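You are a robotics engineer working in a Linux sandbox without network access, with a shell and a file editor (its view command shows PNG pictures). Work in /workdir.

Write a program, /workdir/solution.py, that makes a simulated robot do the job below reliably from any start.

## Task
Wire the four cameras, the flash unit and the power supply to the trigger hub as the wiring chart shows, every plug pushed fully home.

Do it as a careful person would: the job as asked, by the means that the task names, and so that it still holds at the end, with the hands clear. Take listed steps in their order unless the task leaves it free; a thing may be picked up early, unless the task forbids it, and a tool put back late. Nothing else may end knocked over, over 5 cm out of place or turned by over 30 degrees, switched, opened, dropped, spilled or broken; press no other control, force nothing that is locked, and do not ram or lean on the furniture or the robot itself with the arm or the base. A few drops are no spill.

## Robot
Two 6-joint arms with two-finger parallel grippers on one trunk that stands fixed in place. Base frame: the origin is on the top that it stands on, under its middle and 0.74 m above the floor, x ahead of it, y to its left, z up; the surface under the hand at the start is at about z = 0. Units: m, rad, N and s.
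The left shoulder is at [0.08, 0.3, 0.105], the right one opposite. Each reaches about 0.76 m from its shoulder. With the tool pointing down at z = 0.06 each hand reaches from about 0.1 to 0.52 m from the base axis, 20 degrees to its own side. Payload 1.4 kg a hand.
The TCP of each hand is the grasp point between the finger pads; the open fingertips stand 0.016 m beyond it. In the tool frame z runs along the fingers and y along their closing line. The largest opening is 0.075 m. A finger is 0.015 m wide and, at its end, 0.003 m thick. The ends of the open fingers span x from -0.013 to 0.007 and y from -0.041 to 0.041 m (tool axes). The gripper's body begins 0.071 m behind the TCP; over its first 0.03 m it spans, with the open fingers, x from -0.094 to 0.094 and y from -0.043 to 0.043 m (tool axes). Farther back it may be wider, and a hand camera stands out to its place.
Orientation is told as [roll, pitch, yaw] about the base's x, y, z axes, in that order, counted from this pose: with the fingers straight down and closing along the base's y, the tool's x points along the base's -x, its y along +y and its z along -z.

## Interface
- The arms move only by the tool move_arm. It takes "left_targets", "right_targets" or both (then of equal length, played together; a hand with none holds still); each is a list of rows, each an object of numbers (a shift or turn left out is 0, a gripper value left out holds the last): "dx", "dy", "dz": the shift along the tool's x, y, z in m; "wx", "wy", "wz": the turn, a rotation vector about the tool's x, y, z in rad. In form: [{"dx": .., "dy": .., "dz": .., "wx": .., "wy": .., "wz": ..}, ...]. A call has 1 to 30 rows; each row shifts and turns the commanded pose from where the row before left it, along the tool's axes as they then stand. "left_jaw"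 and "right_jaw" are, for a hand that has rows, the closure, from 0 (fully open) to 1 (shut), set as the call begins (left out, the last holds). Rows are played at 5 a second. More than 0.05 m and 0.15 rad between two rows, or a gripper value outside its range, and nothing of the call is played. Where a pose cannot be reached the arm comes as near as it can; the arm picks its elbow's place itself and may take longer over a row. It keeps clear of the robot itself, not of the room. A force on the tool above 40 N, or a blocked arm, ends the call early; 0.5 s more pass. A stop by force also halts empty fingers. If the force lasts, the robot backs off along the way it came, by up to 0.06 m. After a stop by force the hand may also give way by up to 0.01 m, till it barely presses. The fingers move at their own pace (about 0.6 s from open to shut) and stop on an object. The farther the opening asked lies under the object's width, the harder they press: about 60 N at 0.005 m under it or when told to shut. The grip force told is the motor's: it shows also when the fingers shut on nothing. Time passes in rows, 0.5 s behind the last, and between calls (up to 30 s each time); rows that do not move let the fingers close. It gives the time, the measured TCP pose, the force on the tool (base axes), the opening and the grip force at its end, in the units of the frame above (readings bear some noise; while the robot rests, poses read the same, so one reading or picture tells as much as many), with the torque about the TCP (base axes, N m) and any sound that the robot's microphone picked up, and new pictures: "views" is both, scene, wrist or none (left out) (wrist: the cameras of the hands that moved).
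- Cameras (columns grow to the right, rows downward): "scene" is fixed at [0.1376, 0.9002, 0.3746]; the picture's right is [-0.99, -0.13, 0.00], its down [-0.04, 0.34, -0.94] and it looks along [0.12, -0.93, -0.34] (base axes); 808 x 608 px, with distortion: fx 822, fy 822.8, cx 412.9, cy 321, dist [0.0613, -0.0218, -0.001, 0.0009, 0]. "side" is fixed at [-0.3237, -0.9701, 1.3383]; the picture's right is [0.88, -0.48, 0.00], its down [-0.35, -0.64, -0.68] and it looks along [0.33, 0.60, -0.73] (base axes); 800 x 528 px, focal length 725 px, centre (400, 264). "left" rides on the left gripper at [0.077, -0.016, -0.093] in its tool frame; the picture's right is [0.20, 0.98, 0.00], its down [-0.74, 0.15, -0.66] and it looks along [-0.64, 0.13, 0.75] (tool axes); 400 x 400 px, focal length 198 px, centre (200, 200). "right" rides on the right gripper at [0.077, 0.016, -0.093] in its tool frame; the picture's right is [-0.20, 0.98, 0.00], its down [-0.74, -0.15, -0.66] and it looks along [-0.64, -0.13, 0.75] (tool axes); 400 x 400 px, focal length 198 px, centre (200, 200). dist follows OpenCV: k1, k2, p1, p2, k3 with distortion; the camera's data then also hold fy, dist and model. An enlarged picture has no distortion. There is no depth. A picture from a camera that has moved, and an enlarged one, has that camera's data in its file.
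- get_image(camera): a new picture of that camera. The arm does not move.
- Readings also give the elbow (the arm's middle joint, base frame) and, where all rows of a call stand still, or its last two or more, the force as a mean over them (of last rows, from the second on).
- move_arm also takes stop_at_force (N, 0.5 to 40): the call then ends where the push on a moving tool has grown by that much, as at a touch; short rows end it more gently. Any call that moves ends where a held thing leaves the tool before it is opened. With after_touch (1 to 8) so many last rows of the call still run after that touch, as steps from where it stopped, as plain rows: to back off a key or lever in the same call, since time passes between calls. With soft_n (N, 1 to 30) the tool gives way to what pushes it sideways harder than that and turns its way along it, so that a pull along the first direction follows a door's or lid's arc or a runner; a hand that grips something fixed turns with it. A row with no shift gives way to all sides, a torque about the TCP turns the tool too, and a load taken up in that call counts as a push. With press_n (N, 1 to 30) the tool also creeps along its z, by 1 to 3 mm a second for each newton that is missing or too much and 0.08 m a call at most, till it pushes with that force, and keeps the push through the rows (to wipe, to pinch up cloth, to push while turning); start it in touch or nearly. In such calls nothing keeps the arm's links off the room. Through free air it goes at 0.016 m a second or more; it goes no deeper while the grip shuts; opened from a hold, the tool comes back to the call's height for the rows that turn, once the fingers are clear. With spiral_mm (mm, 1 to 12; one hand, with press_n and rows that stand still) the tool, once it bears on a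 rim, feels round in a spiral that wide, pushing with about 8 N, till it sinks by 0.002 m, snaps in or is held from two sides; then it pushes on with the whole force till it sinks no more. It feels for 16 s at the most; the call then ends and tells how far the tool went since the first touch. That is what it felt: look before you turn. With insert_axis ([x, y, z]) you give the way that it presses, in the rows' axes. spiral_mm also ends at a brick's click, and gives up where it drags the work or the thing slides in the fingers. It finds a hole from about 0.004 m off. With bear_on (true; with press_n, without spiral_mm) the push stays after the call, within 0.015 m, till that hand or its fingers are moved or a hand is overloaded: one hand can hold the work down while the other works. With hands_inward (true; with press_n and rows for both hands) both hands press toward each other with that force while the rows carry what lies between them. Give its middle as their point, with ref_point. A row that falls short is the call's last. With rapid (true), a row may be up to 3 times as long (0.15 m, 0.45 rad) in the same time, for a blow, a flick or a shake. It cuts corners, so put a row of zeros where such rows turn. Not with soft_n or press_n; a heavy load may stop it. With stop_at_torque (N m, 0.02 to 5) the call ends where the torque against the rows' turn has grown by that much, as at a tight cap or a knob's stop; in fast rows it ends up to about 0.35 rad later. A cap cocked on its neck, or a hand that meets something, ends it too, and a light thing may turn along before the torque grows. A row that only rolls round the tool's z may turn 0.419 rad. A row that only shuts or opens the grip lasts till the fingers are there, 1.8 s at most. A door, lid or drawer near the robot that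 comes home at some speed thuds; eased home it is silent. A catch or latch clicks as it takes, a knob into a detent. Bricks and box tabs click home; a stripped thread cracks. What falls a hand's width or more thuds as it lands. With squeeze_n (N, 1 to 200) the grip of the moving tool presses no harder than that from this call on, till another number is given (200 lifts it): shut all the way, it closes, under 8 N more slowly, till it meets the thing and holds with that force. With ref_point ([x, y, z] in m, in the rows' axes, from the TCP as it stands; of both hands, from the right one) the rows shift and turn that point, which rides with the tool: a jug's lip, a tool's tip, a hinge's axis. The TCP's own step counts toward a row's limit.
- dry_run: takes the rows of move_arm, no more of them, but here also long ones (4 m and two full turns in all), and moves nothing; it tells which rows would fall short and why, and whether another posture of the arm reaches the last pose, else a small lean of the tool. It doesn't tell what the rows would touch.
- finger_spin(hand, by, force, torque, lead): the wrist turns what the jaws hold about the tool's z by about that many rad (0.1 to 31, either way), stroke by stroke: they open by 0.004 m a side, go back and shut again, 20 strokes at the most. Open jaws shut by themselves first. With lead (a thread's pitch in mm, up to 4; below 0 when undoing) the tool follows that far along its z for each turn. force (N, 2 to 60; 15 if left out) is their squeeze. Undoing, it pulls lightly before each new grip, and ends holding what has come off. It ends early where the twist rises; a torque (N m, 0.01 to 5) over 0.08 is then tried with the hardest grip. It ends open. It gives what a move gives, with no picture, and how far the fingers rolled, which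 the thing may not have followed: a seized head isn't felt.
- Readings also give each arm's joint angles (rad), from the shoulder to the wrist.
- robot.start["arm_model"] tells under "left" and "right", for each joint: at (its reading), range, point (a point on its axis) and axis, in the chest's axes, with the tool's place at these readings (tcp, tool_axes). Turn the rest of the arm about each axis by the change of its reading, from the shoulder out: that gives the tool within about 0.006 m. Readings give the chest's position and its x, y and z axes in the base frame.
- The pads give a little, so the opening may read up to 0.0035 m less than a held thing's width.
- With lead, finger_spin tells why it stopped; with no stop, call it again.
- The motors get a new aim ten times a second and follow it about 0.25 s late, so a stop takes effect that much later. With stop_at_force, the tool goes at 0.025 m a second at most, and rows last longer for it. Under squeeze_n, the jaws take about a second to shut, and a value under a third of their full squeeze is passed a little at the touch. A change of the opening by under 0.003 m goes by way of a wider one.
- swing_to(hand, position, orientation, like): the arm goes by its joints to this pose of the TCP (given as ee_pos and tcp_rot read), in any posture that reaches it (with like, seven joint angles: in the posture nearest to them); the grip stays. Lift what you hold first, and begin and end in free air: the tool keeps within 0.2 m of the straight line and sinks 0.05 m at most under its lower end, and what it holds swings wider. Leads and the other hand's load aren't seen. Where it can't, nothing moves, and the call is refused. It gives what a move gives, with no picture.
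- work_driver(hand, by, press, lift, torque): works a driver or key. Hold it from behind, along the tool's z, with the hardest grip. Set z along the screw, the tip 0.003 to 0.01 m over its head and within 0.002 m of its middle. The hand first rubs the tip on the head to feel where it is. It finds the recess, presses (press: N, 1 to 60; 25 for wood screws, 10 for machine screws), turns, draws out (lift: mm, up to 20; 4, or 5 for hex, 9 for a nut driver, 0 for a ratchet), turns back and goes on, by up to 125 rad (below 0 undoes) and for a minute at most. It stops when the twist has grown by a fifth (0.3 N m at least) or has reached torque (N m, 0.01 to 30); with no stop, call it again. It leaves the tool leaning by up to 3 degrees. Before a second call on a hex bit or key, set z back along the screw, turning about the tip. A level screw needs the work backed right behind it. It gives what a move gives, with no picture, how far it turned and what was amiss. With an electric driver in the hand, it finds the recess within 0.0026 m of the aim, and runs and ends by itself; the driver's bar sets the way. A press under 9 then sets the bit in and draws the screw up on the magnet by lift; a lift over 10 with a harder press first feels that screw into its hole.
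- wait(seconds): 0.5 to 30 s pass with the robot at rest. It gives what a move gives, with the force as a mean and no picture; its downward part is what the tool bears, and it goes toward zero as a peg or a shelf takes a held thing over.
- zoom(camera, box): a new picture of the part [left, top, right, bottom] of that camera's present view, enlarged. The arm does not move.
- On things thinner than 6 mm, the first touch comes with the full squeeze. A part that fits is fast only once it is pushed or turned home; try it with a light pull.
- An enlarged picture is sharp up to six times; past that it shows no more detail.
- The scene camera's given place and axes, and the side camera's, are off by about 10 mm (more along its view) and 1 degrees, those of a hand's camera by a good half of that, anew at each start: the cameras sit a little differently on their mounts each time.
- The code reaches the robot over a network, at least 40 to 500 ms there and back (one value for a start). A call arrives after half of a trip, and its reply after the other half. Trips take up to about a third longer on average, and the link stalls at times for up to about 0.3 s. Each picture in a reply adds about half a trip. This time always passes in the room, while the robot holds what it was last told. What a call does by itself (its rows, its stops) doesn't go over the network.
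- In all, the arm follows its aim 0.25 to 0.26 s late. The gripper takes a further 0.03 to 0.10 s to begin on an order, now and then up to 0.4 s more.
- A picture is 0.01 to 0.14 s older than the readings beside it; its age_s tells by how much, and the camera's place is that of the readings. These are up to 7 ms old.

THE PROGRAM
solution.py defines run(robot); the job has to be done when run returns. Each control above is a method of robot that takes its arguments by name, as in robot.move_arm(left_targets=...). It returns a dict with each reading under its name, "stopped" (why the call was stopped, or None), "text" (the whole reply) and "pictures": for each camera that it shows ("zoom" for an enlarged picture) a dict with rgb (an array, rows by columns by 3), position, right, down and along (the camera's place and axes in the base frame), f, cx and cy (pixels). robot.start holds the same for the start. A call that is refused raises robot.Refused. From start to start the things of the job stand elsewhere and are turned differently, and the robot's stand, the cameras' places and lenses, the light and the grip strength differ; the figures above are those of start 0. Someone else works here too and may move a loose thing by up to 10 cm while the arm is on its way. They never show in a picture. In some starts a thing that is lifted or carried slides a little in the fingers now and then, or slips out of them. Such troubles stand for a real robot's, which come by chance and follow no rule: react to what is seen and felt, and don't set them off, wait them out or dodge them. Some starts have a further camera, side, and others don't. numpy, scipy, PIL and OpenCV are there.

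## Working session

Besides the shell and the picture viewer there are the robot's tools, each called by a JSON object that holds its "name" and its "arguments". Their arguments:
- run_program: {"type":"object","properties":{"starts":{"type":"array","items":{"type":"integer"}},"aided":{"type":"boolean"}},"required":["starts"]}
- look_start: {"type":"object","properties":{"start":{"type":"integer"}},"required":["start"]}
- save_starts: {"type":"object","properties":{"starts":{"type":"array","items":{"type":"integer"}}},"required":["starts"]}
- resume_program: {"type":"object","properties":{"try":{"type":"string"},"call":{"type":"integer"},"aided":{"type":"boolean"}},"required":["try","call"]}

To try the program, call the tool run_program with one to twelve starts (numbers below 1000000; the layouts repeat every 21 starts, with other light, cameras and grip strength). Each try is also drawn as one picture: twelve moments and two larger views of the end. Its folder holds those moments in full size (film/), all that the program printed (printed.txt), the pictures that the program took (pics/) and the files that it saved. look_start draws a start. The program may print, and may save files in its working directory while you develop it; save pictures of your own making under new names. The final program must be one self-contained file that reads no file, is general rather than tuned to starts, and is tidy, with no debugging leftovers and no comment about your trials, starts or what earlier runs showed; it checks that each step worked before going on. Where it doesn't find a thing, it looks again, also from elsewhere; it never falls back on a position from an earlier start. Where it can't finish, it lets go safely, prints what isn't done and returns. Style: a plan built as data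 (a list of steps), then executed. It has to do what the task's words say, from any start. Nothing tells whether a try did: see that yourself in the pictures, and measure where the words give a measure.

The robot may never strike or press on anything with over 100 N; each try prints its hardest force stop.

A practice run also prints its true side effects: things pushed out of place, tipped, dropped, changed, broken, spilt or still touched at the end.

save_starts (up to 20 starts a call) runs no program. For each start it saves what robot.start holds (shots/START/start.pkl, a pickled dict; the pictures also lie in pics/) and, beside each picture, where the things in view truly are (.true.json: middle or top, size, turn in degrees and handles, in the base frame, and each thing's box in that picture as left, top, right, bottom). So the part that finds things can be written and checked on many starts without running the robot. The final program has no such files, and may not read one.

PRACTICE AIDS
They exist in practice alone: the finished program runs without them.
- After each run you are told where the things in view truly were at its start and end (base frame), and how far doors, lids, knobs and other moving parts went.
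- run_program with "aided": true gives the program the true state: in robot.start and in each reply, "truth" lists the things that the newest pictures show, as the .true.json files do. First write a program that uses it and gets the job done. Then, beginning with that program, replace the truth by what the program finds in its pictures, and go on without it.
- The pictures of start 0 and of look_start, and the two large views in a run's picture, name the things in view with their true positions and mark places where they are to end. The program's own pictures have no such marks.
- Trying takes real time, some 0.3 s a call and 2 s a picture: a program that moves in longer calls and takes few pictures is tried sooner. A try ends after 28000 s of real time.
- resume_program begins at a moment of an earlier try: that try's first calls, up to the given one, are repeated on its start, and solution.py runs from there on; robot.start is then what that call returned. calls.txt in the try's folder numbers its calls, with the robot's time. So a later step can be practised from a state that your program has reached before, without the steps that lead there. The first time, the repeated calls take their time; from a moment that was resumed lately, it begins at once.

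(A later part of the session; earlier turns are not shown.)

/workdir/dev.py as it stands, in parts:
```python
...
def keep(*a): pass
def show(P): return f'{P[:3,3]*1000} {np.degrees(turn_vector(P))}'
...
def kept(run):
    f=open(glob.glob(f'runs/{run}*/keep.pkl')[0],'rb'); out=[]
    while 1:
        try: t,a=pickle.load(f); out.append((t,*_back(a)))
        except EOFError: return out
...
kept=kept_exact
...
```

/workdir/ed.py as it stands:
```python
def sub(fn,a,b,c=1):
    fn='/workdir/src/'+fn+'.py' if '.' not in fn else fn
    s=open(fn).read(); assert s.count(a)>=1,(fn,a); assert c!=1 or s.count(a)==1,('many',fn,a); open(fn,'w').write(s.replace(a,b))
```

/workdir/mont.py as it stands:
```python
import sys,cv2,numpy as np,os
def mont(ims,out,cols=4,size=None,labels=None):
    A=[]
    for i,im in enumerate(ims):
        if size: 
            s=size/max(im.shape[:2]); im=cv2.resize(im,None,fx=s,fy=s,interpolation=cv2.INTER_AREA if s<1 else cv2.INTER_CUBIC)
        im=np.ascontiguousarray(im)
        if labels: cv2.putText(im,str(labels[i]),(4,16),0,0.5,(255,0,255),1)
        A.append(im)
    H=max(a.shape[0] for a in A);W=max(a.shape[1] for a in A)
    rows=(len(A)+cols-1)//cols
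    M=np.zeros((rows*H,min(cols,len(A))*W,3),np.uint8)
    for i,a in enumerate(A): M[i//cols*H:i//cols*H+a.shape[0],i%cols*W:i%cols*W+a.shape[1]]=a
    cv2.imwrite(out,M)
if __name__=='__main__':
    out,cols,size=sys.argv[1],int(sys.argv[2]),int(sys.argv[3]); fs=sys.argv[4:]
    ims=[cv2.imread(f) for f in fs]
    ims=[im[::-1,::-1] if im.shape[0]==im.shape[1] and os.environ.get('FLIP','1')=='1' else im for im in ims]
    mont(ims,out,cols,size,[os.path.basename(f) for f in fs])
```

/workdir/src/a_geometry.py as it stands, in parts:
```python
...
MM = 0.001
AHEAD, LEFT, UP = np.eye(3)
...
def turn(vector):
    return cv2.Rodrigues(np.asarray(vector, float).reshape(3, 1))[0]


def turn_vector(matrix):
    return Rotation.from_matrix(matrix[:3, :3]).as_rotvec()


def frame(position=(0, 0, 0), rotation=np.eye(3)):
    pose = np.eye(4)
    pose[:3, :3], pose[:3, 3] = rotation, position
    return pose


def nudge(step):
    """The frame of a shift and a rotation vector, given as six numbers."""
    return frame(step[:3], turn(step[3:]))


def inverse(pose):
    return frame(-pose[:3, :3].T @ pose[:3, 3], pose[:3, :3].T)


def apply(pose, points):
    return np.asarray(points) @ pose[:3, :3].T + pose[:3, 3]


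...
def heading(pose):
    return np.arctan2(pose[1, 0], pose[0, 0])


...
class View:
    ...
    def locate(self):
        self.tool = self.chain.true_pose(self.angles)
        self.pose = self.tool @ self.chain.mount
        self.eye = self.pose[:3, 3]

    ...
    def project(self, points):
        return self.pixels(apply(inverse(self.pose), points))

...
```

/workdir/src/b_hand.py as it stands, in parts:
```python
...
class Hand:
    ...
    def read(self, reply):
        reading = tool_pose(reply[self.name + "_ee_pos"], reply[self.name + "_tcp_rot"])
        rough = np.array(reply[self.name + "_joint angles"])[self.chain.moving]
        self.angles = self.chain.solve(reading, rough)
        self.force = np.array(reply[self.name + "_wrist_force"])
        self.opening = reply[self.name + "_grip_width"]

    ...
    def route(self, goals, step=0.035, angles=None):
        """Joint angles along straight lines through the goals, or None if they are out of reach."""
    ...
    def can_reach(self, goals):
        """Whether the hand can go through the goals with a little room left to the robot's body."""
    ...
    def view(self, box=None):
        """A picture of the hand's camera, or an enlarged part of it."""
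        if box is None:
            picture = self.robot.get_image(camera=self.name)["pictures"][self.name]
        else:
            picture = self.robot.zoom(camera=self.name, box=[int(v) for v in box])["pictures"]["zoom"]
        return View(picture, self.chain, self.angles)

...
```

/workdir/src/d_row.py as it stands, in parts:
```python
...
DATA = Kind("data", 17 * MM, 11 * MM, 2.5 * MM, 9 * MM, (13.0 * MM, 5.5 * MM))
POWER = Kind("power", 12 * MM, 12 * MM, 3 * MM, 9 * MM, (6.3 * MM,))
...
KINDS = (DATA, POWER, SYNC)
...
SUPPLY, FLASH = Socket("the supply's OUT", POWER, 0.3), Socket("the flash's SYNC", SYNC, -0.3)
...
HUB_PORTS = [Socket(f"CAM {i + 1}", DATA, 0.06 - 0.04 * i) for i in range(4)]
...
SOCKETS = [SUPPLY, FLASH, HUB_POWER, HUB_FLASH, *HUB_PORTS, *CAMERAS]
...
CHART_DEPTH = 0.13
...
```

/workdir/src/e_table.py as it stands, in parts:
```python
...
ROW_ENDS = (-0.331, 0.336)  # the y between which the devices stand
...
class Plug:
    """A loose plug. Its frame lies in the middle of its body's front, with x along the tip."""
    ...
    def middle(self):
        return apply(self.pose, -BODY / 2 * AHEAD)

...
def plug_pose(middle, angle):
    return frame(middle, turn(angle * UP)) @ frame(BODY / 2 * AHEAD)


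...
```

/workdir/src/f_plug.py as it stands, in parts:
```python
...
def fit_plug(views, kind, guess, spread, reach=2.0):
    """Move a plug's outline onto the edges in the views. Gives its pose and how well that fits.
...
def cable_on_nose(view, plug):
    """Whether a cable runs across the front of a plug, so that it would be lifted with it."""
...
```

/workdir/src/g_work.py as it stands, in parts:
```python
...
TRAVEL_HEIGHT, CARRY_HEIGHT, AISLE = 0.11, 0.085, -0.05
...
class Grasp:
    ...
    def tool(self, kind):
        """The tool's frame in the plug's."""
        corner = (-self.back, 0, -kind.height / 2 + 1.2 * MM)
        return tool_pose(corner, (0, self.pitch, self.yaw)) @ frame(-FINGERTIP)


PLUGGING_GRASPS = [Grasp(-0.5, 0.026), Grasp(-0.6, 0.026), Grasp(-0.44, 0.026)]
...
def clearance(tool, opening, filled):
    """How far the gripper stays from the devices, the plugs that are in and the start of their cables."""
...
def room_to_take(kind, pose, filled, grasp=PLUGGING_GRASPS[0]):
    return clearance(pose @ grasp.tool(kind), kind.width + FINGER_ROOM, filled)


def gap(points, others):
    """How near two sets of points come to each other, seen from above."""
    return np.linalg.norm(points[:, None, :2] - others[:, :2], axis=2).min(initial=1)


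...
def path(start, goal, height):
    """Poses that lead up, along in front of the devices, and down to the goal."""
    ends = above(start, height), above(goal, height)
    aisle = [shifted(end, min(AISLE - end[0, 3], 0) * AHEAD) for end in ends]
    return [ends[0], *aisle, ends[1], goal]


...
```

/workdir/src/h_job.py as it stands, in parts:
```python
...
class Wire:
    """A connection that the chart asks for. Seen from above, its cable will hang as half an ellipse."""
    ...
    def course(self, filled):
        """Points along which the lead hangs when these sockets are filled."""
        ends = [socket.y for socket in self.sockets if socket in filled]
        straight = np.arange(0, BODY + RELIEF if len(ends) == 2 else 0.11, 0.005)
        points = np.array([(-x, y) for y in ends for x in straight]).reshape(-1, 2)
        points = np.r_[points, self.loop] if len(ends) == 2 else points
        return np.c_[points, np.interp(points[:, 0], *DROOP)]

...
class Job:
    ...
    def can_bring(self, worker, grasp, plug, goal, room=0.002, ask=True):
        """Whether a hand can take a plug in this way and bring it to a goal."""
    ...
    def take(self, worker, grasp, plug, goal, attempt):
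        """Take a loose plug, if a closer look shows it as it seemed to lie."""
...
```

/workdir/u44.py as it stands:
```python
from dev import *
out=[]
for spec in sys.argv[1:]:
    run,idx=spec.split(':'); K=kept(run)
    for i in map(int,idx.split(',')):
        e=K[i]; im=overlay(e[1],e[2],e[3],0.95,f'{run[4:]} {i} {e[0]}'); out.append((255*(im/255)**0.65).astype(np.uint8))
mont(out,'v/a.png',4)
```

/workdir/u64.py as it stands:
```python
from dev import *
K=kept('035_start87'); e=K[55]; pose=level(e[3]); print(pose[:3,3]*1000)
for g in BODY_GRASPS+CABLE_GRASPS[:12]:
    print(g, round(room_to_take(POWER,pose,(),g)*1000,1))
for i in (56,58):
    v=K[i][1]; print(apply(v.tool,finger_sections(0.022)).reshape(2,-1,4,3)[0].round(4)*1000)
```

View /workdir/v/a.png

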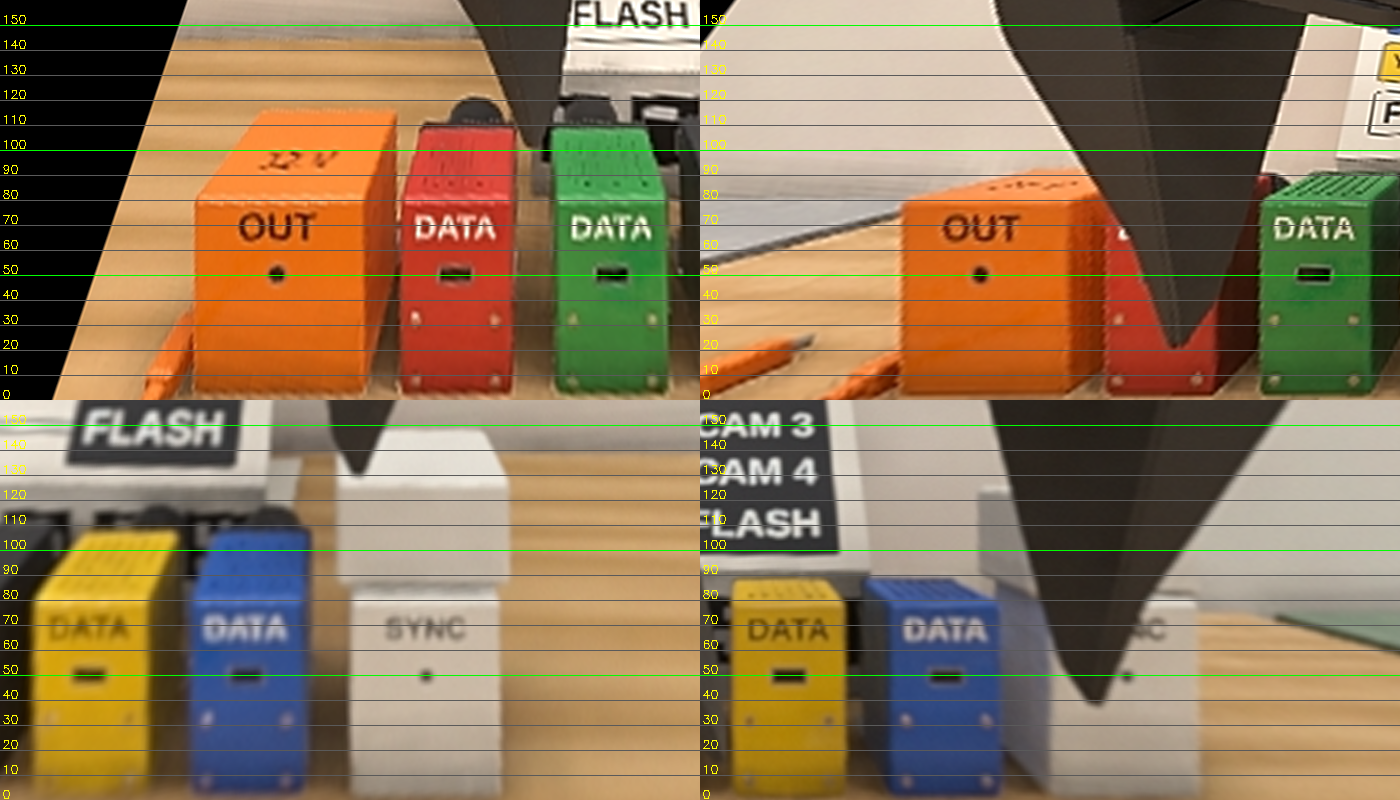

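```bash
cd /workdir && cat > u67.py <<'E'
from dev import *
K=kept('035_start91'); V=[v for v in K[0][1] if v.focal<300]; out=[]
T=K[2][1]
for i,v in enumerate(V): v.chain=T[0 if i<len(V)//2 else -1].chain; v.locate()
R=V[len(V)//2:]
for v in R:
  if not all(10<a<390 for a in v.project(np.array([0,-0.3,0.11]))): continue
  im=cv2.resize(v.rgb[...,::-1],None,fx=4,fy=4,interpolation=cv2.INTER_CUBIC).copy()
  for x,c in ((0,(0,255,0)),(0.01,(0,0,255))):
    P=(v.project(np.array([(x,-0.3+a,z) for a,z in((0.034,0.084),(-0.034,0.084),(-0.034,0.125),(0.034,0.125))]))+.5)*4
    cv2.polylines(im,[P.astype(np.int32)],True,c,1)
  c=((v.project(np.array([0,-0.3,0.09]))+.5)*4).astype(int); im=np.pad(im,((240,240),(240,240),(0,0)))[c[1]:c[1]+480,c[0]:c[0]+480]
  out.append(np.ascontiguousarray(im[::-1,::-1]))
mont(out,'v/a.png',3)
E
rm -f v/a.png; python u67.py
```

```text
(no output)
```

View /workdir/v/a.png

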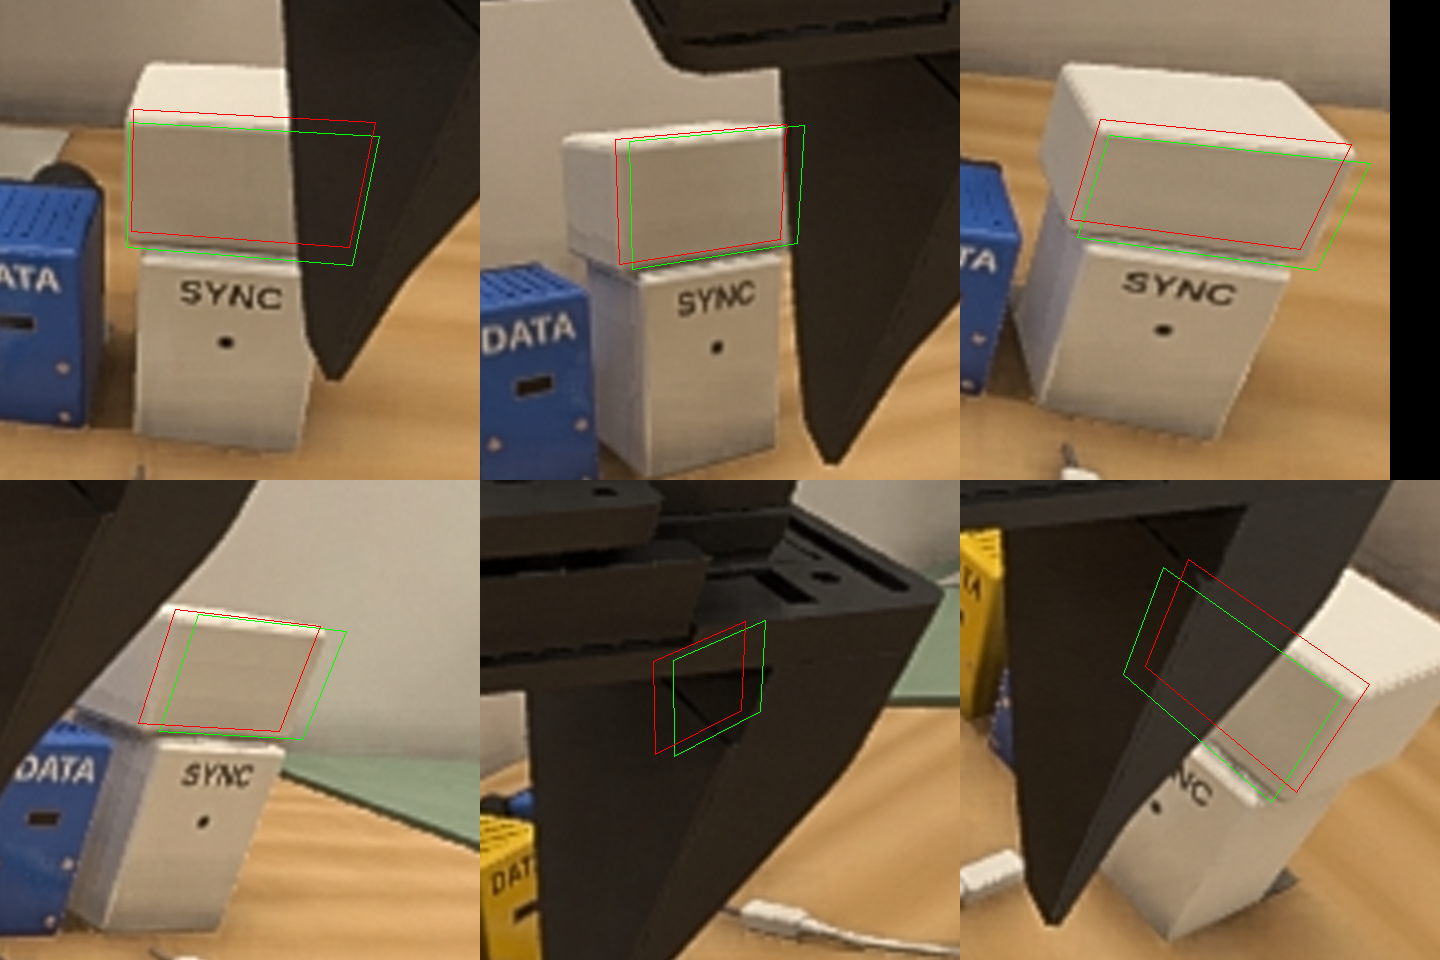

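```bash
cd /workdir && cat ed.py && python - <<'E'
from ed import sub
sub('g_work','''FIXTURES = [((0, ROW_ENDS[0], -1), (0.09, ROW_ENDS[1], 0.085)),
            ((-0.002, ROW_ENDS[0], -1), (0.09, FLASH.y + 0.035, 0.13)),
            ((CHART_DEPTH - 0.03, -0.26, -1), (0.3, 0.26, 0.4))]''','''FIXTURES = [((0, ROW_ENDS[0], -1), (0.09, ROW_ENDS[1], 0.085)),  # the devices
            ((-0.009, ROW_ENDS[0], -1), (0.09, ROW_ENDS[1], 0.045)),  # a margin for fingers that reach the table
            ((-0.002, ROW_ENDS[0], -1), (0.09, FLASH.y + 0.035, 0.13)),  # the flash unit
            ((CHART_DEPTH - 0.03, -0.26, -1), (0.3, 0.26, 0.4))]  # the chart''')
sub('h_job','goal, room=0.002, ask=True):','goal, room=0.002):')
sub('h_job','''        goals = path(worker.hand.pose, start, TRAVEL_HEIGHT) + onward
        return worker.hand.can_reach(goals) if ask else worker.hand.route(goals, 0.1) is not None

    def way(self, plug, goal, grasps, ask=True):
        """The first hand and grasp with which a plug can be brought to a goal, or None."""''','''        return worker.hand.can_reach(path(worker.hand.pose, start, TRAVEL_HEIGHT) + onward)

    def way(self, plug, goal, grasps):
        """The first hand and grasp with which a plug can be brought to a goal, or None.

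        Grasps that have failed on this plug come last.
        """''')
sub('h_job','''        return next(((worker, grasp) for grasp in grasps for worker in workers
                     if self.can_bring(worker, grasp, plug, goal, ask=ask)), None)''','''        return next(((worker, grasp) for grasp in sorted(grasps, key=plug.failed.count) for worker in workers
                     if self.can_bring(worker, grasp, plug, goal)), None)''')
sub('h_job','PLUGGING_GRASPS[:2], ask=False):','PLUGGING_GRASPS[:2]):')
sub('h_job','''        worker.take(pose, grasp, side_step, cable_on_nose(view, plug))
''','''        try:
            worker.take(pose, grasp, side_step, cable_on_nose(view, plug))
        except Trouble:
            plug.failed += (grasp,)
            raise
''')
sub('e_table','''rather than a guess
''','''rather than a guess
    failed: tuple = ()  # the grasps that did not get hold of it
''')
E
cat > u68.py <<'E'
from dev import *
for kind in KINDS:
    print(kind.name,[ (g.pitch,round(clearance(frame(HUB_PORTS[0].place)@g.tool(kind),kind.width,())*1000,1),round(clearance(frame(FLASH.place)@g.tool(kind),kind.width,())*1000,1)) for g in PLUGGING_GRASPS])
for x in (-0.002,-0.004,-0.006,-0.008,-0.01,-0.012,-0.015,-0.02):
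    print(x,[ (round((frame((x,0.3,0.006))@g.tool(POWER))[0,3]*1000),round(room_to_take(POWER,frame((x,0.3,0.006)),(),g)*1000,1)) for g in PLUGGING_GRASPS])
for dx in (0.002,0.004,0.005,0.006,0.007): print(dx,round(clearance(frame(HUB_PORTS[0].place+dx*AHEAD)@PLUGGING_GRASPS[0].tool(DATA),DATA.width,())*1000,1))
E
python u68.py; python u64.py | head -10
cat > u69.py <<'E'
from dev import *
import re
from multiprocessing import Pool
OLD=[(0, 0, 0), (0.005, 0, 0), (-0.005, 0, 0), (0, 0.004, -0.2), (0, -0.004, 0.2)]
NEW=[(0,0.002,-0.3),(0,-0.001,-0.15),(0,-0.004,0),(0,-0.009,0.3)]
def one(d):
    run=d[5:]; L=[l for l in open(d+'/dbg.txt') if l.startswith('   held')]; K=kept(run); H=[(i,e) for i,e in enumerate(K) if e[0]=='held']; out=[]
    for l,(i,e) in zip(L,H):
        a=re.findall(r'\[(.*?)\]',l); sl=frame(np.array(a[0].split(),float)*MM,turn(np.radians(np.array(a[1].split(),float))))
        old=np.array(a[2].split(','),float); old[0]+=0.1
        prior=e[3]@inverse(sl)
        F=[fit_plug([e[1]],e[2],prior@nudge([x,0,z,0,t,0]),(0.002, 0.0004, 0.002, 0.015, 0.05, 0.01)) for x,z,t in NEW]
        k=int(np.argmax([f[1] for f in F]))
        if F[k][1]>old.max()+0.005:
            s=inverse(prior)@F[k][0]
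            if np.linalg.norm((inverse(sl)@s)[:3,3])>0.001 or abs(turn_vector(inverse(sl)@s)[1])>0.03: out.append(f'{run} {i} {e[2].name} old {show(sl)} {old.max():.2f} new {k} {show(s)} {F[k][1]:.2f}')
    return len(L),out
if __name__=='__main__':
    R=Pool(os.cpu_count()).map(one,sorted(os.path.dirname(f) for f in glob.glob('runs/03[45]_start*/keep.pkl')))
    print(sum(r[0] for r in R))
    for r in R:
        for o in r[1]: print(o)
E
nproc; time OMP_NUM_THREADS=1 python u69.py
```

```text
def sub(fn,a,b,c=1):
    fn='/workdir/src/'+fn+'.py' if '.' not in fn else fn
    s=open(fn).read(); assert s.count(a)>=1,(fn,a); assert c!=1 or s.count(a)==1,('many',fn,a); open(fn,'w').write(s.replace(a,b))
data [(-0.5, np.float64(6.6), np.float64(4.8)), (-0.6, np.float64(7.4), np.float64(7.4)), (-0.44, np.float64(4.4), np.float64(0.1))]
power [(-0.5, np.float64(6.6), np.float64(4.8)), (-0.6, np.float64(7.2), np.float64(7.2)), (-0.44, np.float64(4.4), np.float64(0.1))]
sync [(-0.5, np.float64(6.6), np.float64(4.8)), (-0.6, np.float64(7.2), np.float64(7.2)), (-0.44, np.float64(4.4), np.float64(0.1))]
-0.002 [(-30, np.float64(-0.2)), (-32, np.float64(4.0)), (-29, np.float64(-2.6))]
-0.004 [(-32, np.float64(1.8)), (-34, np.float64(6.0)), (-31, np.float64(-0.6))]
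-0.006 [(-34, np.float64(3.8)), (-36, np.float64(8.0)), (-33, np.float64(1.4))]
-0.008 [(-36, np.float64(5.8)), (-38, np.float64(10.0)), (-35, np.float64(3.0))]
-0.01 [(-38, np.float64(7.8)), (-40, np.float64(12.0)), (-37, np.float64(5.0))]
-0.012 [(-40, np.float64(9.8)), (-42, np.float64(14.0)), (-39, np.float64(7.0))]
-0.015 [(-43, np.float64(12.8)), (-45, np.float64(17.0)), (-42, np.float64(10.0))]
-0.02 [(-48, np.float64(17.8)), (-50, np.float64(22.0)), (-47, np.float64(12.1))]
0.002 4.8
0.004 2.8
0.005 1.8
0.006 1.7
0.007 1.3
[ 24.76 348.3    5.81]
Grasp(pitch=-0.5, back=0.026, yaw=0.0) -14.8
Grasp(pitch=-0.25, back=0.022, yaw=0.0) -18.1
Grasp(pitch=0, back=0.02, yaw=0.0) -20.0
Grasp(pitch=0, back=0.008, yaw=3.141592653589793) -16.7
Grasp(pitch=-0.4, back=0.003, yaw=3.141592653589793) -22.1
Grasp(pitch=-0.5, back=0.05, yaw=0) -3.0
Grasp(pitch=0, back=0.05, yaw=0) -20.0
Grasp(pitch=-0.5, back=0.063, yaw=0) 9.8
Grasp(pitch=0, back=0.063, yaw=0) -18.7
2
887
034_start71 18 data old [-0.7 -0.  -0.1] [0.1 2.2 0.1] 0.89 new 2 [ 0.72  0.09 -0.34] [ 0.03  0.   -0.01] 0.94
035_start89 82 data old [-0.3 -0.1 -0.9] [-0.2  0.4  0.1] 0.84 new 0 [-0.73 -0.03  0.42] [ -0.25 -19.63  -0.06] 0.92
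035_start89 83 data old [ 0.1 -0.   0. ] [-0.1  0.9  0.1] 0.84 new 0 [-0.32  0.08  1.38] [ -0.21 -20.46  -0.15] 0.92
035_start89 85 data old [5.3 0.2 1.5] [-0.1 -5.  -0.1] 0.65 new 0 [-0.47  0.13  1.37] [ -0.15 -21.17  -0.25] 0.88
035_start89 86 data old [-0.2  0.1  3.2] [-0.2 -6.1  0. ] 0.79 new 0 [-0.43  0.1   1.22] [ -0.19 -20.7   -0.28] 0.86
035_start89 88 data old [-0.1 -0.  -3.5] [0.  4.9 0. ] 0.83 new 0 [ 0.2  -0.01 -2.35] [ -0.12 -15.28  -0.08] 0.89
035_start89 89 data old [-0.5  0.  -3.7] [-0.1  8.3  0. ] 0.75 new 1 [-0.82  0.12 -2.18] [ -0.15 -13.32  -0.29] 0.90
035_start89 91 data old [ 0.2 -0.1 -0.2] [-0.1  1.1  0.1] 0.85 new 0 [-0.19  0.03  1.16] [ -0.13 -19.34  -0.19] 0.94
035_start89 93 data old [ 0.2 -0.  -0.6] [-0.1  1.   0. ] 0.88 new 0 [-0.13  0.1   0.74] [ -0.09 -19.38  -0.29] 0.95
035_start97 15 data old [-1.  -0.1  0. ] [0.1 1.9 0.2] 0.90 new 2 [ 0.55  0.05 -0.28] [0.01 0.01 0.08] 0.94
035_start97 40 power old [ 1.  -0.4  1.5] [ 0.1 -2.9  0.1] 0.71 new 2 [ 1.27 -0.04 -0.43] [0.03 0.35 0.  ] 0.83
real	2m48.368s
user	5m4.175s
sys	0m15.829s
```

```bash
cd /workdir && python - <<'E'
from ed import sub
sub('g_work','''        slides = [(0, 0, 0), (0.005, 0, 0), (-0.005, 0, 0), (0, 0.004, -0.2), (0, -0.004, 0.2)]
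        fits = [fit_plug([view], self.kind, view.tool @ self.held @ nudge([x, 0, z, 0, tilt, 0]),
                         (0.002, 0.0004, 0.002, 0.015, 0.05, 0.01)) for x, z, tilt in slides]''','''        fits = [fit_plug([view], self.kind, view.tool @ self.held @ nudge([x * MM, 0, z * MM, 0, tilt, 0]),
                         (0.002, 0.0004, 0.002, 0.015, 0.05, 0.01)) for x, z, tilt in SLIDES]''')
sub('g_work','''FIXTURES = [''','''SLIDES = [(0, 0, 0), (5, 0, 0), (-5, 0, 0), (0, -4, 0), (0, 4, -0.2), (0, 2, -0.3),
          (0, -4, 0.2)]  # how a plug may move in the fingers: mm ahead, mm up and its tilt
FIXTURES = [''')
E
cat > u68.py <<'E'
from dev import *
f=lambda:[(g.pitch,round(float(clearance(frame(HUB_PORTS[0].place)@g.tool(kind),kind.width,()))*1000,3)) for kind in KINDS for g in PLUGGING_GRASPS]
print(f()); del FIXTURES[1]; print(f())
E
python u68.py
for d in runs/03[345]_start*; do awk -v d=$d '/^PLACE/{p=$0; g=$NF; s=$0; sub(/.*\[ */,"",s); split(s,a," "); x=a[1]; ev=""; act=(g<=14 && x<-95)} /^ *parted/{ev=ev" part"} /DRAWN/{ev=ev" drawn"} /closed higher/{ev=ev" higher"} /^ *down/{ev=ev" d"} /HOME|TROUBLE/{ if(act) print d, p, "|", ev, "|", $0; act=0}' $d/dbg.txt; done | cut -c6-190
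```

```text
[(-0.5, 6.557), (-0.6, 7.419), (-0.44, 4.392), (-0.5, 6.557), (-0.6, 7.179), (-0.44, 4.392), (-0.5, 6.557), (-0.6, 7.179), (-0.44, 4.392)]
[(-0.5, 6.817), (-0.6, 11.008), (-0.44, 4.392), (-0.5, 6.817), (-0.6, 11.008), (-0.44, 4.392), (-0.5, 6.817), (-0.6, 11.008), (-0.44, 4.392)]
033_start63 PLACE data [-137.5  -86.3    5.5] -85 -> CAM 2 left -0.5 11 |  part d |   HOME CAM 2 after 1
033_start64 PLACE data [-113.8  141.2    5.5] -5 -> CAM 1 left -0.5 10 |  part d d d |   HOME CAM 1 after 1
033_start66 PLACE data [-145.   -85.     5.5] -75 -> CAM 2 left -0.5 7 |  part d d d |   HOME CAM 2 after 1
033_start67 PLACE data [-120.    88.7    5.5] 40 -> camera 2 from the left left -0.5 8 |  part d |   HOME camera 2 from the left after 1
033_start69 PLACE data [-161.3 -133.8    5.5] -90 -> camera 3 from the left left -0.6 13 |  part d |   HOME camera 3 from the left after 1
033_start70 PLACE data [ -96.3 -106.3    5.5] 20 -> CAM 3 right -0.5 7 |  part d |   HOME CAM 3 after 1
033_start70 PLACE data [-122.5   85.     5.5] 15 -> camera 2 from the left left -0.5 4 |  part d d d |   HOME camera 2 from the left after 5
033_start82 PLACE data [-145.  -153.8    5.5] -20 -> CAM 3 right -0.5 6 |  part d d d | TROUBLE the fingers do not hold the plug by its sides
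034_start75 PLACE data [-112.5  151.2    5.5] 30 -> CAM 1 left -0.5 1 |  part d d d | TROUBLE something is in the fingers' way
034_start75 PLACE data [-108.8  155.     5.5] 20 -> CAM 1 left -0.5 2 |  part d d d | TROUBLE something is in the fingers' way
034_start75 PLACE data [-105.   152.5    5.5] 20 -> CAM 1 left -0.5 3 |  part d |   HOME CAM 1 after 1
034_start76 PLACE data [-130.  -157.5    5.5] 35 -> CAM 3 right -0.5 5 |  part d |   HOME CAM 3 after 1
034_start77 PLACE power [-107.5  205.     6. ] -30 -> POWER left -0.5 9 |  part d d d |   HOME POWER after 1
034_start78 PLACE data [-143.8  148.7    5.5] 0 -> CAM 1 left -0.5 10 |  part d |   HOME CAM 1 after 1
034_start80 PLACE data [-96.3 148.7   5.5] -20 -> CAM 1 left -0.5 9 |  part d d |   HOME CAM 1 after 1
034_start85 PLACE data [-130.   133.7    5.5] -10 -> CAM 1 left -0.5 10 |  part d | TROUBLE the lead is caught
035_start84 PLACE data [-140.   -80.     5.5] -85 -> CAM 2 left -0.5 4 |  part d d |   HOME CAM 2 after 1
035_start87 PLACE data [-143.8  -81.3    5.5] -80 -> CAM 2 left -0.5 4 |  part d d d |   HOME CAM 2 after 1
035_start88 PLACE data [-121.3   90.     5.5] 45 -> camera 2 from the left left -0.5 8 |  part d |   HOME camera 2 from the left after 1
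035_start91 PLACE data [-122.5   85.     5.5] 15 -> camera 2 from the left left -0.5 4 |  part d d d | TROUBLE the left arm stopped: stopped in row 1 (left hand): the force on the tool 
035_start91 PLACE data [-120.    87.5    5.5] 10 -> camera 2 from the left left -0.5 7 |  part d d d |   HOME camera 2 from the left after 2
035_start96 PLACE data [-112.5  150.     5.5] 25 -> CAM 1 left -0.5 3 |  part d |   HOME CAM 1 after 1
035_start97 PLACE data [-130.  -158.8    5.5] 35 -> CAM 3 right -0.5 6 |  part d |   HOME CAM 3 after 1
```

```bash
cd /workdir && grep -h "^PLACE" runs/0[23]*/dbg.txt | awk '{print $(NF-1)}' | sort | uniq -c; grep -l "^PLACE.* -0.44" runs/*/dbg.txt; grep -n "PLACE data \[-122.5" -A42 runs/035_start91/dbg.txt | cut -c1-200; grep -n "PLACE data \[-122.5" -A50 runs/033_start70/dbg.txt | cut -c1-200
```

```text
    684 -0.5
     21 -0.6
     91 left
    102 right
159:PLACE data [-122.5   85.     5.5] 15 -> camera 2 from the left left -0.5 4
160-   hover [2.8 1.7 3.2] [ 6.1 -6.3 -1.4] z 8.7 [0.36, 0.3, 0.13, 0.09, 0.38, 0.29]
161-   parted 30.000000000000004 [-0.  0.  0.] [-0.2  0.6  0. ] [-0.3  0.  -1.1]
162-   down [-0.3  3.8  4.6] z 6.3 0.49 [-0.5  0.3  2.1] [ 0.9 -2.2 -2.5]
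163-   down [0.4 3.9 3.9] z 5.7 0.62 [-1.9  3.9  3.1] [ 1.5 -5.  -5. ]
164-   down [0.1 3.9 3.8] z 5.1 0.63 [-2.8  3.7  3.4] [ 2.1 -5.  -5. ]
165-   closed 15.9 [-3.6  2.7  4.1]
166-TROUBLE the left arm stopped: stopped in row 1 (left hand): the force on the tool passed its limit at 40 N (the readings are from after the stop); the commanded pose is now the measured one
167-      [71 table t=1090]
168-leads [(165, -120, 87, 10, 0.89), (20, -113, 20, 5, 1.01), (300, -48, 374, -10, 1.14), (100, -63, 307, -10, 1.14)]
169-PLACE data [-120.    87.5    5.5] 10 -> camera 2 from the left left -0.5 7
170-   hover [-1.9  3.   0.6] [ 0.1 -2.6 -0. ] z 6.1 [0.41, 0.28, 0.06, 0.02, 0.42, 0.26]
171-   parted 34.99999999999999 [-0.  0.  0.] [ 0.4 -0.1 -0.4] [-1.6  1.  -0.1]
172-   down [-1.5  2.2  4.2] z 6.0 0.7 [-1.   0.9  2.1] [ 1.1 -1.3 -3.7]
173-   down [-1.4  2.1  3.9] z 5.6 0.69 [-1.3  1.1  4.5] [ 2.5 -2.9 -5. ]
174-   down [-1.4  2.1  3.9] z 5.6 0.68 [-2.   1.5  4.9] [ 3.9 -4.4 -5. ]
175-   closed 15.6 [-1.7  1.9  4.3]
176-   held [-0.6  0.1  0.8] [ 0.1 -0.6 -0. ] [0.77, 0.73, 0.82, 0.71, 0.6]
177-   held [ 0.2 -0.1 -0.1] [ 0.  -0.4 -0.1] [0.73, 0.69, 0.72, 0.58, 0.62]
178-      lag 3.4 True [ 0.4 -0.7  0.3]
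179-   held [-0.2 -0.1  0.2] [-0.2 -0.2 -0.1] [0.66, 0.62, 0.63, 0.6, 0.67]
180-   socket [ 0.   1.  -0.3] 0.63 1.0
181-  try 0 0 0 depth 0.0
182-      lag 3.4 True [-1.1 -0.9  0.2]
183-   line up [ 0.2 -3.8  0.2]
184-   line up [-0.4 -2.1  0.1]
185-   line up [ 0.4 -1.  -0.2]
186-   touch [ 3.4 -1.6  1.8] [-1.2 -1.6 -0.4] False
187-     F 5 [  3.7 164.7  51.7] [-1.5 -4.2  1.7] False
188-     F 13 [  3.8 164.7  51.8] [ 0.2 -4.   0.6] False
189-  try 1 0 0 depth 2.6
190-   line up [ 1.1 -1.2  0.6]
191-   line up [-0.1 -0.2 -0.1]
192-   touch [1.5 1.2 2. ] [-2.6 -0.8  1.8] False
193-     F 5 [  4.5 167.7  51.1] [-3.1 -2.8  1.9] False
194-     F 13 [  6.8 168.   52.2] [-0.2 -3.1  0.8] False
195-     F 18 [ 10.5 167.7  52.7] [-4.3  0.2 -2.7] True
196-  HOME camera 2 from the left after 2
197-      lag 4.0 False [ 2.7 -1.9  1.6]
198-   seat [  1.  167.8  52. ] [-2.8 -1.3 -1.5] [ 0.1 -2.6  0.1] 0.0 0.82
199-     F 12 [  9.4 168.9  53.5] [-6.3  1.  -1.1] False
200-     F 19 [  9.9 168.7  53.7] [-4.2 -0.3  1.4] False
201-   PRESSED again [-1.1  0.7  1.3] False
165:PLACE data [-122.5   85.     5.5] 15 -> camera 2 from the left left -0.5 4
166-   hover [1.1 1.  0.7] [ 5.2 -1.2 -1.1] z 6.2 [0.37, 0.33, 0.13, 0.11, 0.35, 0.34]
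167-   parted 30.0 [-0.  0.  0.] [1.5 0.1 0.7] [-0.3  1.8 -0.3]
168-   down [-0.8  3.9  3. ] z 5.7 0.65 [ 0.8 -0.8  2.2] [ 0.1 -1.3 -1.8]
169-   down [-0.4  3.8  2.6] z 5.4 0.69 [-1.1  1.5  1.8] [ 1.1 -3.7 -3.6]
170-   down [-0.3  3.9  2.1] z 5.5 0.71 [ 1.  -2.2  4.4] [ 1.9 -5.  -5. ]
171-   closed 15.6 [-0.2 -0.6  3.2]
172-   held [-1.2  0.2  1.1] [ 0.1 -0.1 -0.1] [0.76, 0.61, 0.83, 0.51, 0.55]
173-   held [-0.1 -0.1 -0.1] [-0.1 -0.2 -0. ] [0.62, 0.57, 0.39, 0.64, 0.64]
174-      lag 3.2 True [ 0.5 -2.7 -0.9]
175-   held [-0.1 -0.1  0.1] [-0.1 -0.1 -0.1] [0.69, 0.63, 0.54, 0.54, 0.65]
176-   socket [ 0.   1.4 -0.4] 0.47 0.71
177-  try 0 0 0 depth 0.0
178-      lag 5.0 True [-2.9 -0.3 -1.5]
179-   line up [-1.7 -5.1 -1.5]
180-   line up [ 0.1 -2.   0.3]
181-   line up [ 0.7 -1.5  0.5]
182-   touch [ 2.7 -1.8  2.1] [-1.5 -4.8  0.5] False
183-     F 5 [  3.  164.8  51.9] [-2.8 -3.1  0.3] False
184-     F 13 [  3.  164.5  52. ] [ 0.3 -5.   1.8] False
185-  try 1 0 0 depth 1.9
186-   line up [1.4 0.2 1.6]
187-   line up [-0.6  0.7  0. ]
188-   touch [0.7 0.7 0.3] [-2.2 -3.   1. ] False
189-     F 5 [  2.9 167.1  49.5] [-4.7 -1.4  0.8] False
190-     F 13 [  3.  167.   49.8] [-3.7 -2.9  1.1] False
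191-  try 2 0 -1.5 depth 1.8
192-   line up [-0.3  1.5 -0.1]
193-   line up [ 0.7  1.7 -0.6]
194-      lag 3.4 True [ 1.1 -1.1  0.3]
195-   line up [3.3 0.5 1.6]
196-   touch [ 0.3  0.9 -0.4] [-5.7  0.7 -1.5] False
197-     F 5 [  2.5 167.6  47.5] [-3.2 -1.2  0.6] False
198-     F 13 [  2.5 167.6  47.6] [-0.8 -4.1  0.3] False
199-      lag 5.0 True [-0.8  1.1 -1.7]
200-   held [-0.  -0.1 -1. ] [-0.2  1.8 -0. ] [0.71, 0.66, 0.71, 0.56, 0.59]
201-   socket [ 0.  -0.2 -0.7] 0.42 0.62
202-  try 3 0 1.5 depth 1.4
203-   line up [-1.2  0.6 -0.5]
204-   touch [ 0.7 -0.2  1. ] [-2.8 -0.6 -0.2] False
205-     F 5 [  2.4 164.9  51.6] [-1.7 -0.2  1.3] False
206-     F 13 [  2.4 164.6  51.7] [-1.2 -1.2  0.4] False
207-  try 4 1.5 0 depth 1.3
208-   line up [-0.1 -0.4  0.3]
209-   touch [1.6 0.1 1.2] [-3.2 -0.1 -0.1] False
210-     F 5 [  3.4 166.8  50.4] [-2.4 -2.1  0.4] False
211-     F 13 [  6.1 167.2  50.9] [ 1.6 -2.5  0.7] False
212-     F 18 [ 11.3 167.   51.1] [ 2.8 -3.6 -1.7] True
213-  HOME camera 2 from the left after 5
214-   seat [  1.3 166.7  49.9] [-1.  -0.6 -0.3] [-0.4  1.2 -0.5] 0.0 0.78
215-      [78 table t=1002]
```

```bash
cd /workdir && grep -n -i "stop\|limit" runs/035_start91/calls.txt | cut -c1-400 | head; n=$(grep -n -i "passed its limit" runs/035_start91/calls.txt | head -1 | cut -d: -f1); sed -n "$((n-5)),$((n+3))p" runs/035_start91/calls.txt | cut -c1-420; rm -f v/a.png; python u44.py 035_start91:67,68,69,70,72,73,75,76
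```

```text
sed: invalid option -- '5'
Usage: sed [OPTION]... {script-only-if-no-other-script} [input-file]...

  -n, --quiet, --silent
                 suppress automatic printing of pattern space
      --debug
                 annotate program execution
  -e script, --expression=script
                 add the script to the commands to be executed
  -f script-file, --file=script-file
                 add the contents of script-file to the commands to be executed
  --follow-symlinks
                 follow symlinks when processing in place
  -i[SUFFIX], --in-place[=SUFFIX]
                 edit files in place (makes backup if SUFFIX supplied)
  -l N, --line-length=N
                 specify the desired line-wrap length for the 'l' command
  --posix
                 disable all GNU extensions.
  -E, -r, --regexp-extended
                 use extended regular expressions in the script
                 (for portability use POSIX -E).
  -s, --separate
                 consider files as separate rather than as a single,
                 continuous long stream.
      --sandbox
                 operate in sandbox mode (disable e/r/w commands).
  -u, --unbuffered
                 load minimal amounts of data from the input files and flush
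                 the output buffers more often
  -z, --null-data
                 separate lines by NUL characters
      --help     display this help and exit
      --version  output version information and exit

If no -e, --expression, -f, or --file option is given, then the first
non-option argument is taken as the sed script to interpret.  All
remaining arguments are names of input files; if no input files are
specified, then the standard input is read.

GNU sed home page: <https://www.gnu.org/software/sed/>.
General help using GNU software: <https://www.gnu.org/gethelp/>.
```

View /workdir/v/a.png

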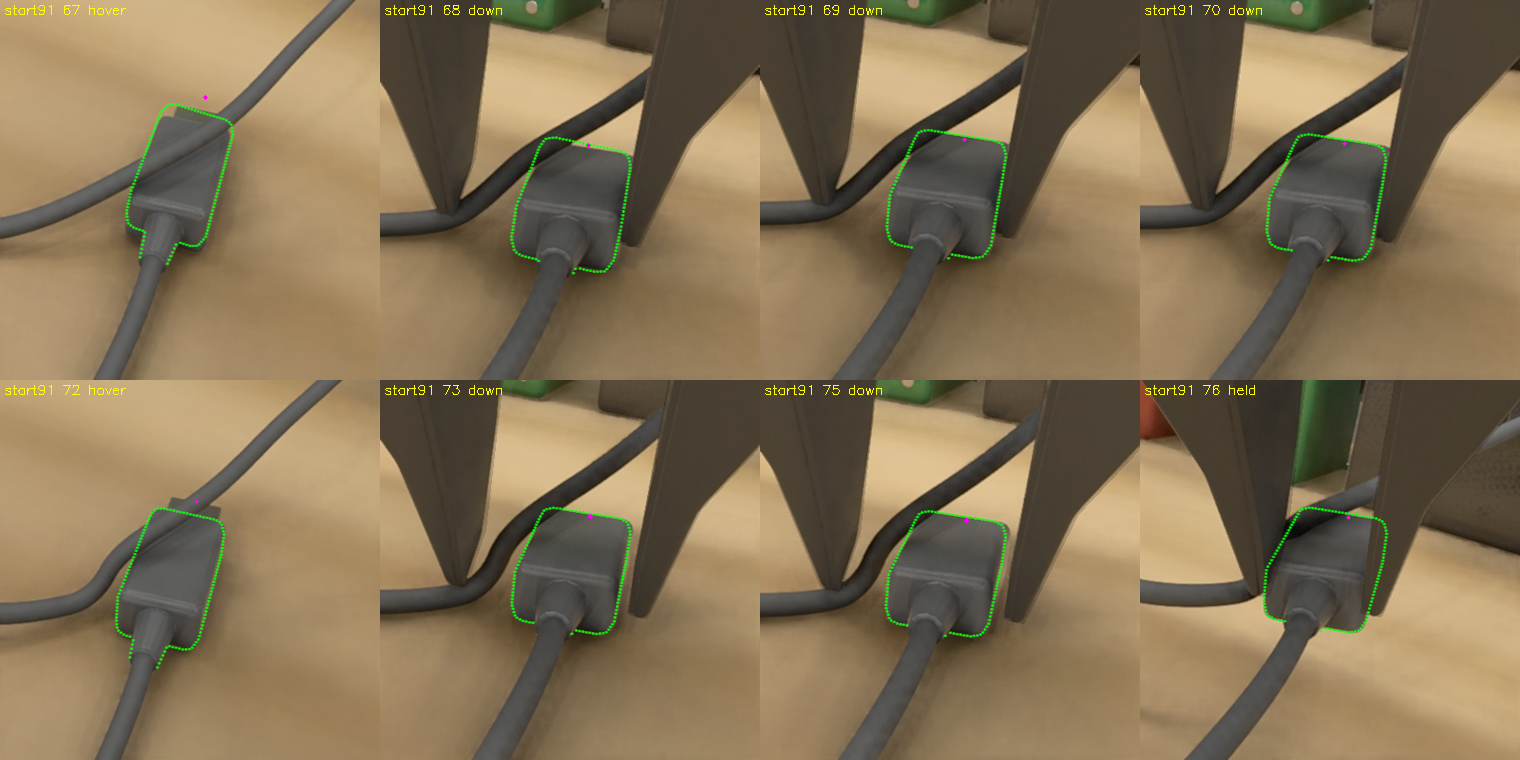

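```bash
cd /workdir && cat > u70.py <<'E'
from dev import *
import re,ast
S={round(s.y*1000):s for s in SOCKETS}
done=set()
for d in sorted(glob.glob('runs/03[345]_start*'),key=lambda d:(int(d.split('start')[1])%21,d)):
    L=open(d+'/dbg.txt').read().split('\n'); lay=int(d.split('start')[1])%21
    l=next(l for l in L if l.startswith('leads')); A=ast.literal_eval(l[6:])
    wires=[];P={}
    for a,b in zip(A[::2],A[1::2]):
        sa,sb=S[a[0]],S[b[0]]; dev,port=(sa,sb) if abs(sa.y)>abs(sb.y) else (sb,sa); wires.append(Wire(str(a[0]),dev,port))
        for e in(a,b): P[S[e[0]]]=Plug(S[e[0]].kind,plug_pose((e[1]/1000,e[2]/1000,0.0055),np.radians(e[3])))
    out=[]
    for i,w in enumerate(wires):
        c=w.course(w.sockets); c=c[c[:,2]<0.034]
        for w2 in wires[i+1:]:
            for s in w2.sockets:
                p=P[s]; g=gap(apply(p.pose,np.outer(np.linspace(-0.028,0,8),AHEAD)),c)
                if g<0.012: out.append(f'[{w.name}>{round(s.y*1000)} at {p.middle[0]*1000:.0f},{p.middle[1]*1000:.0f} h{np.degrees(heading(p.pose)):.0f} gap {g*1000:.0f}]')
    print(lay,d[5:],*out)
E
python u70.py
```

```text
0 033_start63 [-60>-20 at -88,-165 h15 gap 6]
0 035_start84 [-60>-20 at -88,-166 h15 gap 7]
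1 033_start64 [-60>-20 at -130,-168 h-30 gap 12] [165>60 at -116,144 h-5 gap 2] [300>60 at -116,144 h-5 gap 3]
1 034_start85 [165>60 at -123,141 h-10 gap 2]
2 033_start65 [165>60 at -94,169 h10 gap 11]
2 035_start86 [165>60 at -94,170 h10 gap 12]
3 033_start66
3 035_start87
4 033_start67 [-60>-20 at -130,-149 h10 gap 2] [228>165 at -123,89 h25 gap 2] [228>100 at -136,195 h-30 gap 1]
4 035_start88 [-60>-20 at -128,-150 h5 gap 1] [228>165 at -124,87 h25 gap 2] [228>100 at -138,196 h-30 gap 2]
5 033_start68 [228>100 at -126,209 h0 gap 2] [-20>-60 at -80,-48 h-35 gap 6] [-20>-165 at -123,-100 h-35 gap 9]
5 035_start89 [228>100 at -125,206 h0 gap 1] [-20>-60 at -80,-48 h-35 gap 6] [-20>-165 at -123,-100 h-35 gap 9]
6 033_start69 [-20>-60 at -110,-40 h-15 gap 1] [-20>-165 at -133,-104 h-20 gap 1]
6 034_start111 [-20>-60 at -109,-40 h-15 gap 1] [-20>-165 at -133,-104 h-20 gap 1]
6 034_start90 [-20>-60 at -106,-41 h-15 gap 1] [-20>-165 at -131,-105 h-20 gap 3]
7 033_start70 [228>165 at -120,85 h15 gap 1]
7 035_start91 [228>165 at -121,85 h15 gap 1]
8 034_start71
8 035_start92
9 033_start72 [300>228 at -129,199 h-10 gap 10] [300>60 at -145,131 h-10 gap 9]
9 035_start93 [300>228 at -128,199 h-10 gap 11] [300>60 at -145,132 h-10 gap 8]
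10 033_start73
10 035_start94 [165>60 at -100,172 h30 gap 12]
11 033_start74 [165>60 at -85,160 h-5 gap 4]
11 035_start95 [165>60 at -85,160 h-5 gap 4]
12 034_start75 [-20>-60 at -74,-35 h10 gap 8]
12 035_start96
13 034_start76 [-60>-20 at -130,-159 h30 gap 1] [165>60 at -171,130 h-25 gap 2] [300>228 at -146,195 h-20 gap 1]
13 035_start97 [-60>-20 at -131,-160 h30 gap 0] [165>60 at -171,131 h-25 gap 2] [300>228 at -146,195 h-25 gap 1]
14 034_start77 [165>60 at -78,27 h-20 gap 7] [228>100 at -114,205 h-5 gap 2]
15 034_start78 [-60>-20 at -115,-168 h-25 gap 9] [165>60 at -144,150 h0 gap 5]
16 034_start79 [-60>-228 at -100,-79 h-5 gap 9]
17 034_start80 [165>60 at -95,149 h-20 gap 1]
18 034_start81
19 033_start82 [-60>-20 at -146,-154 h-15 gap 6]
20 034_start83
```

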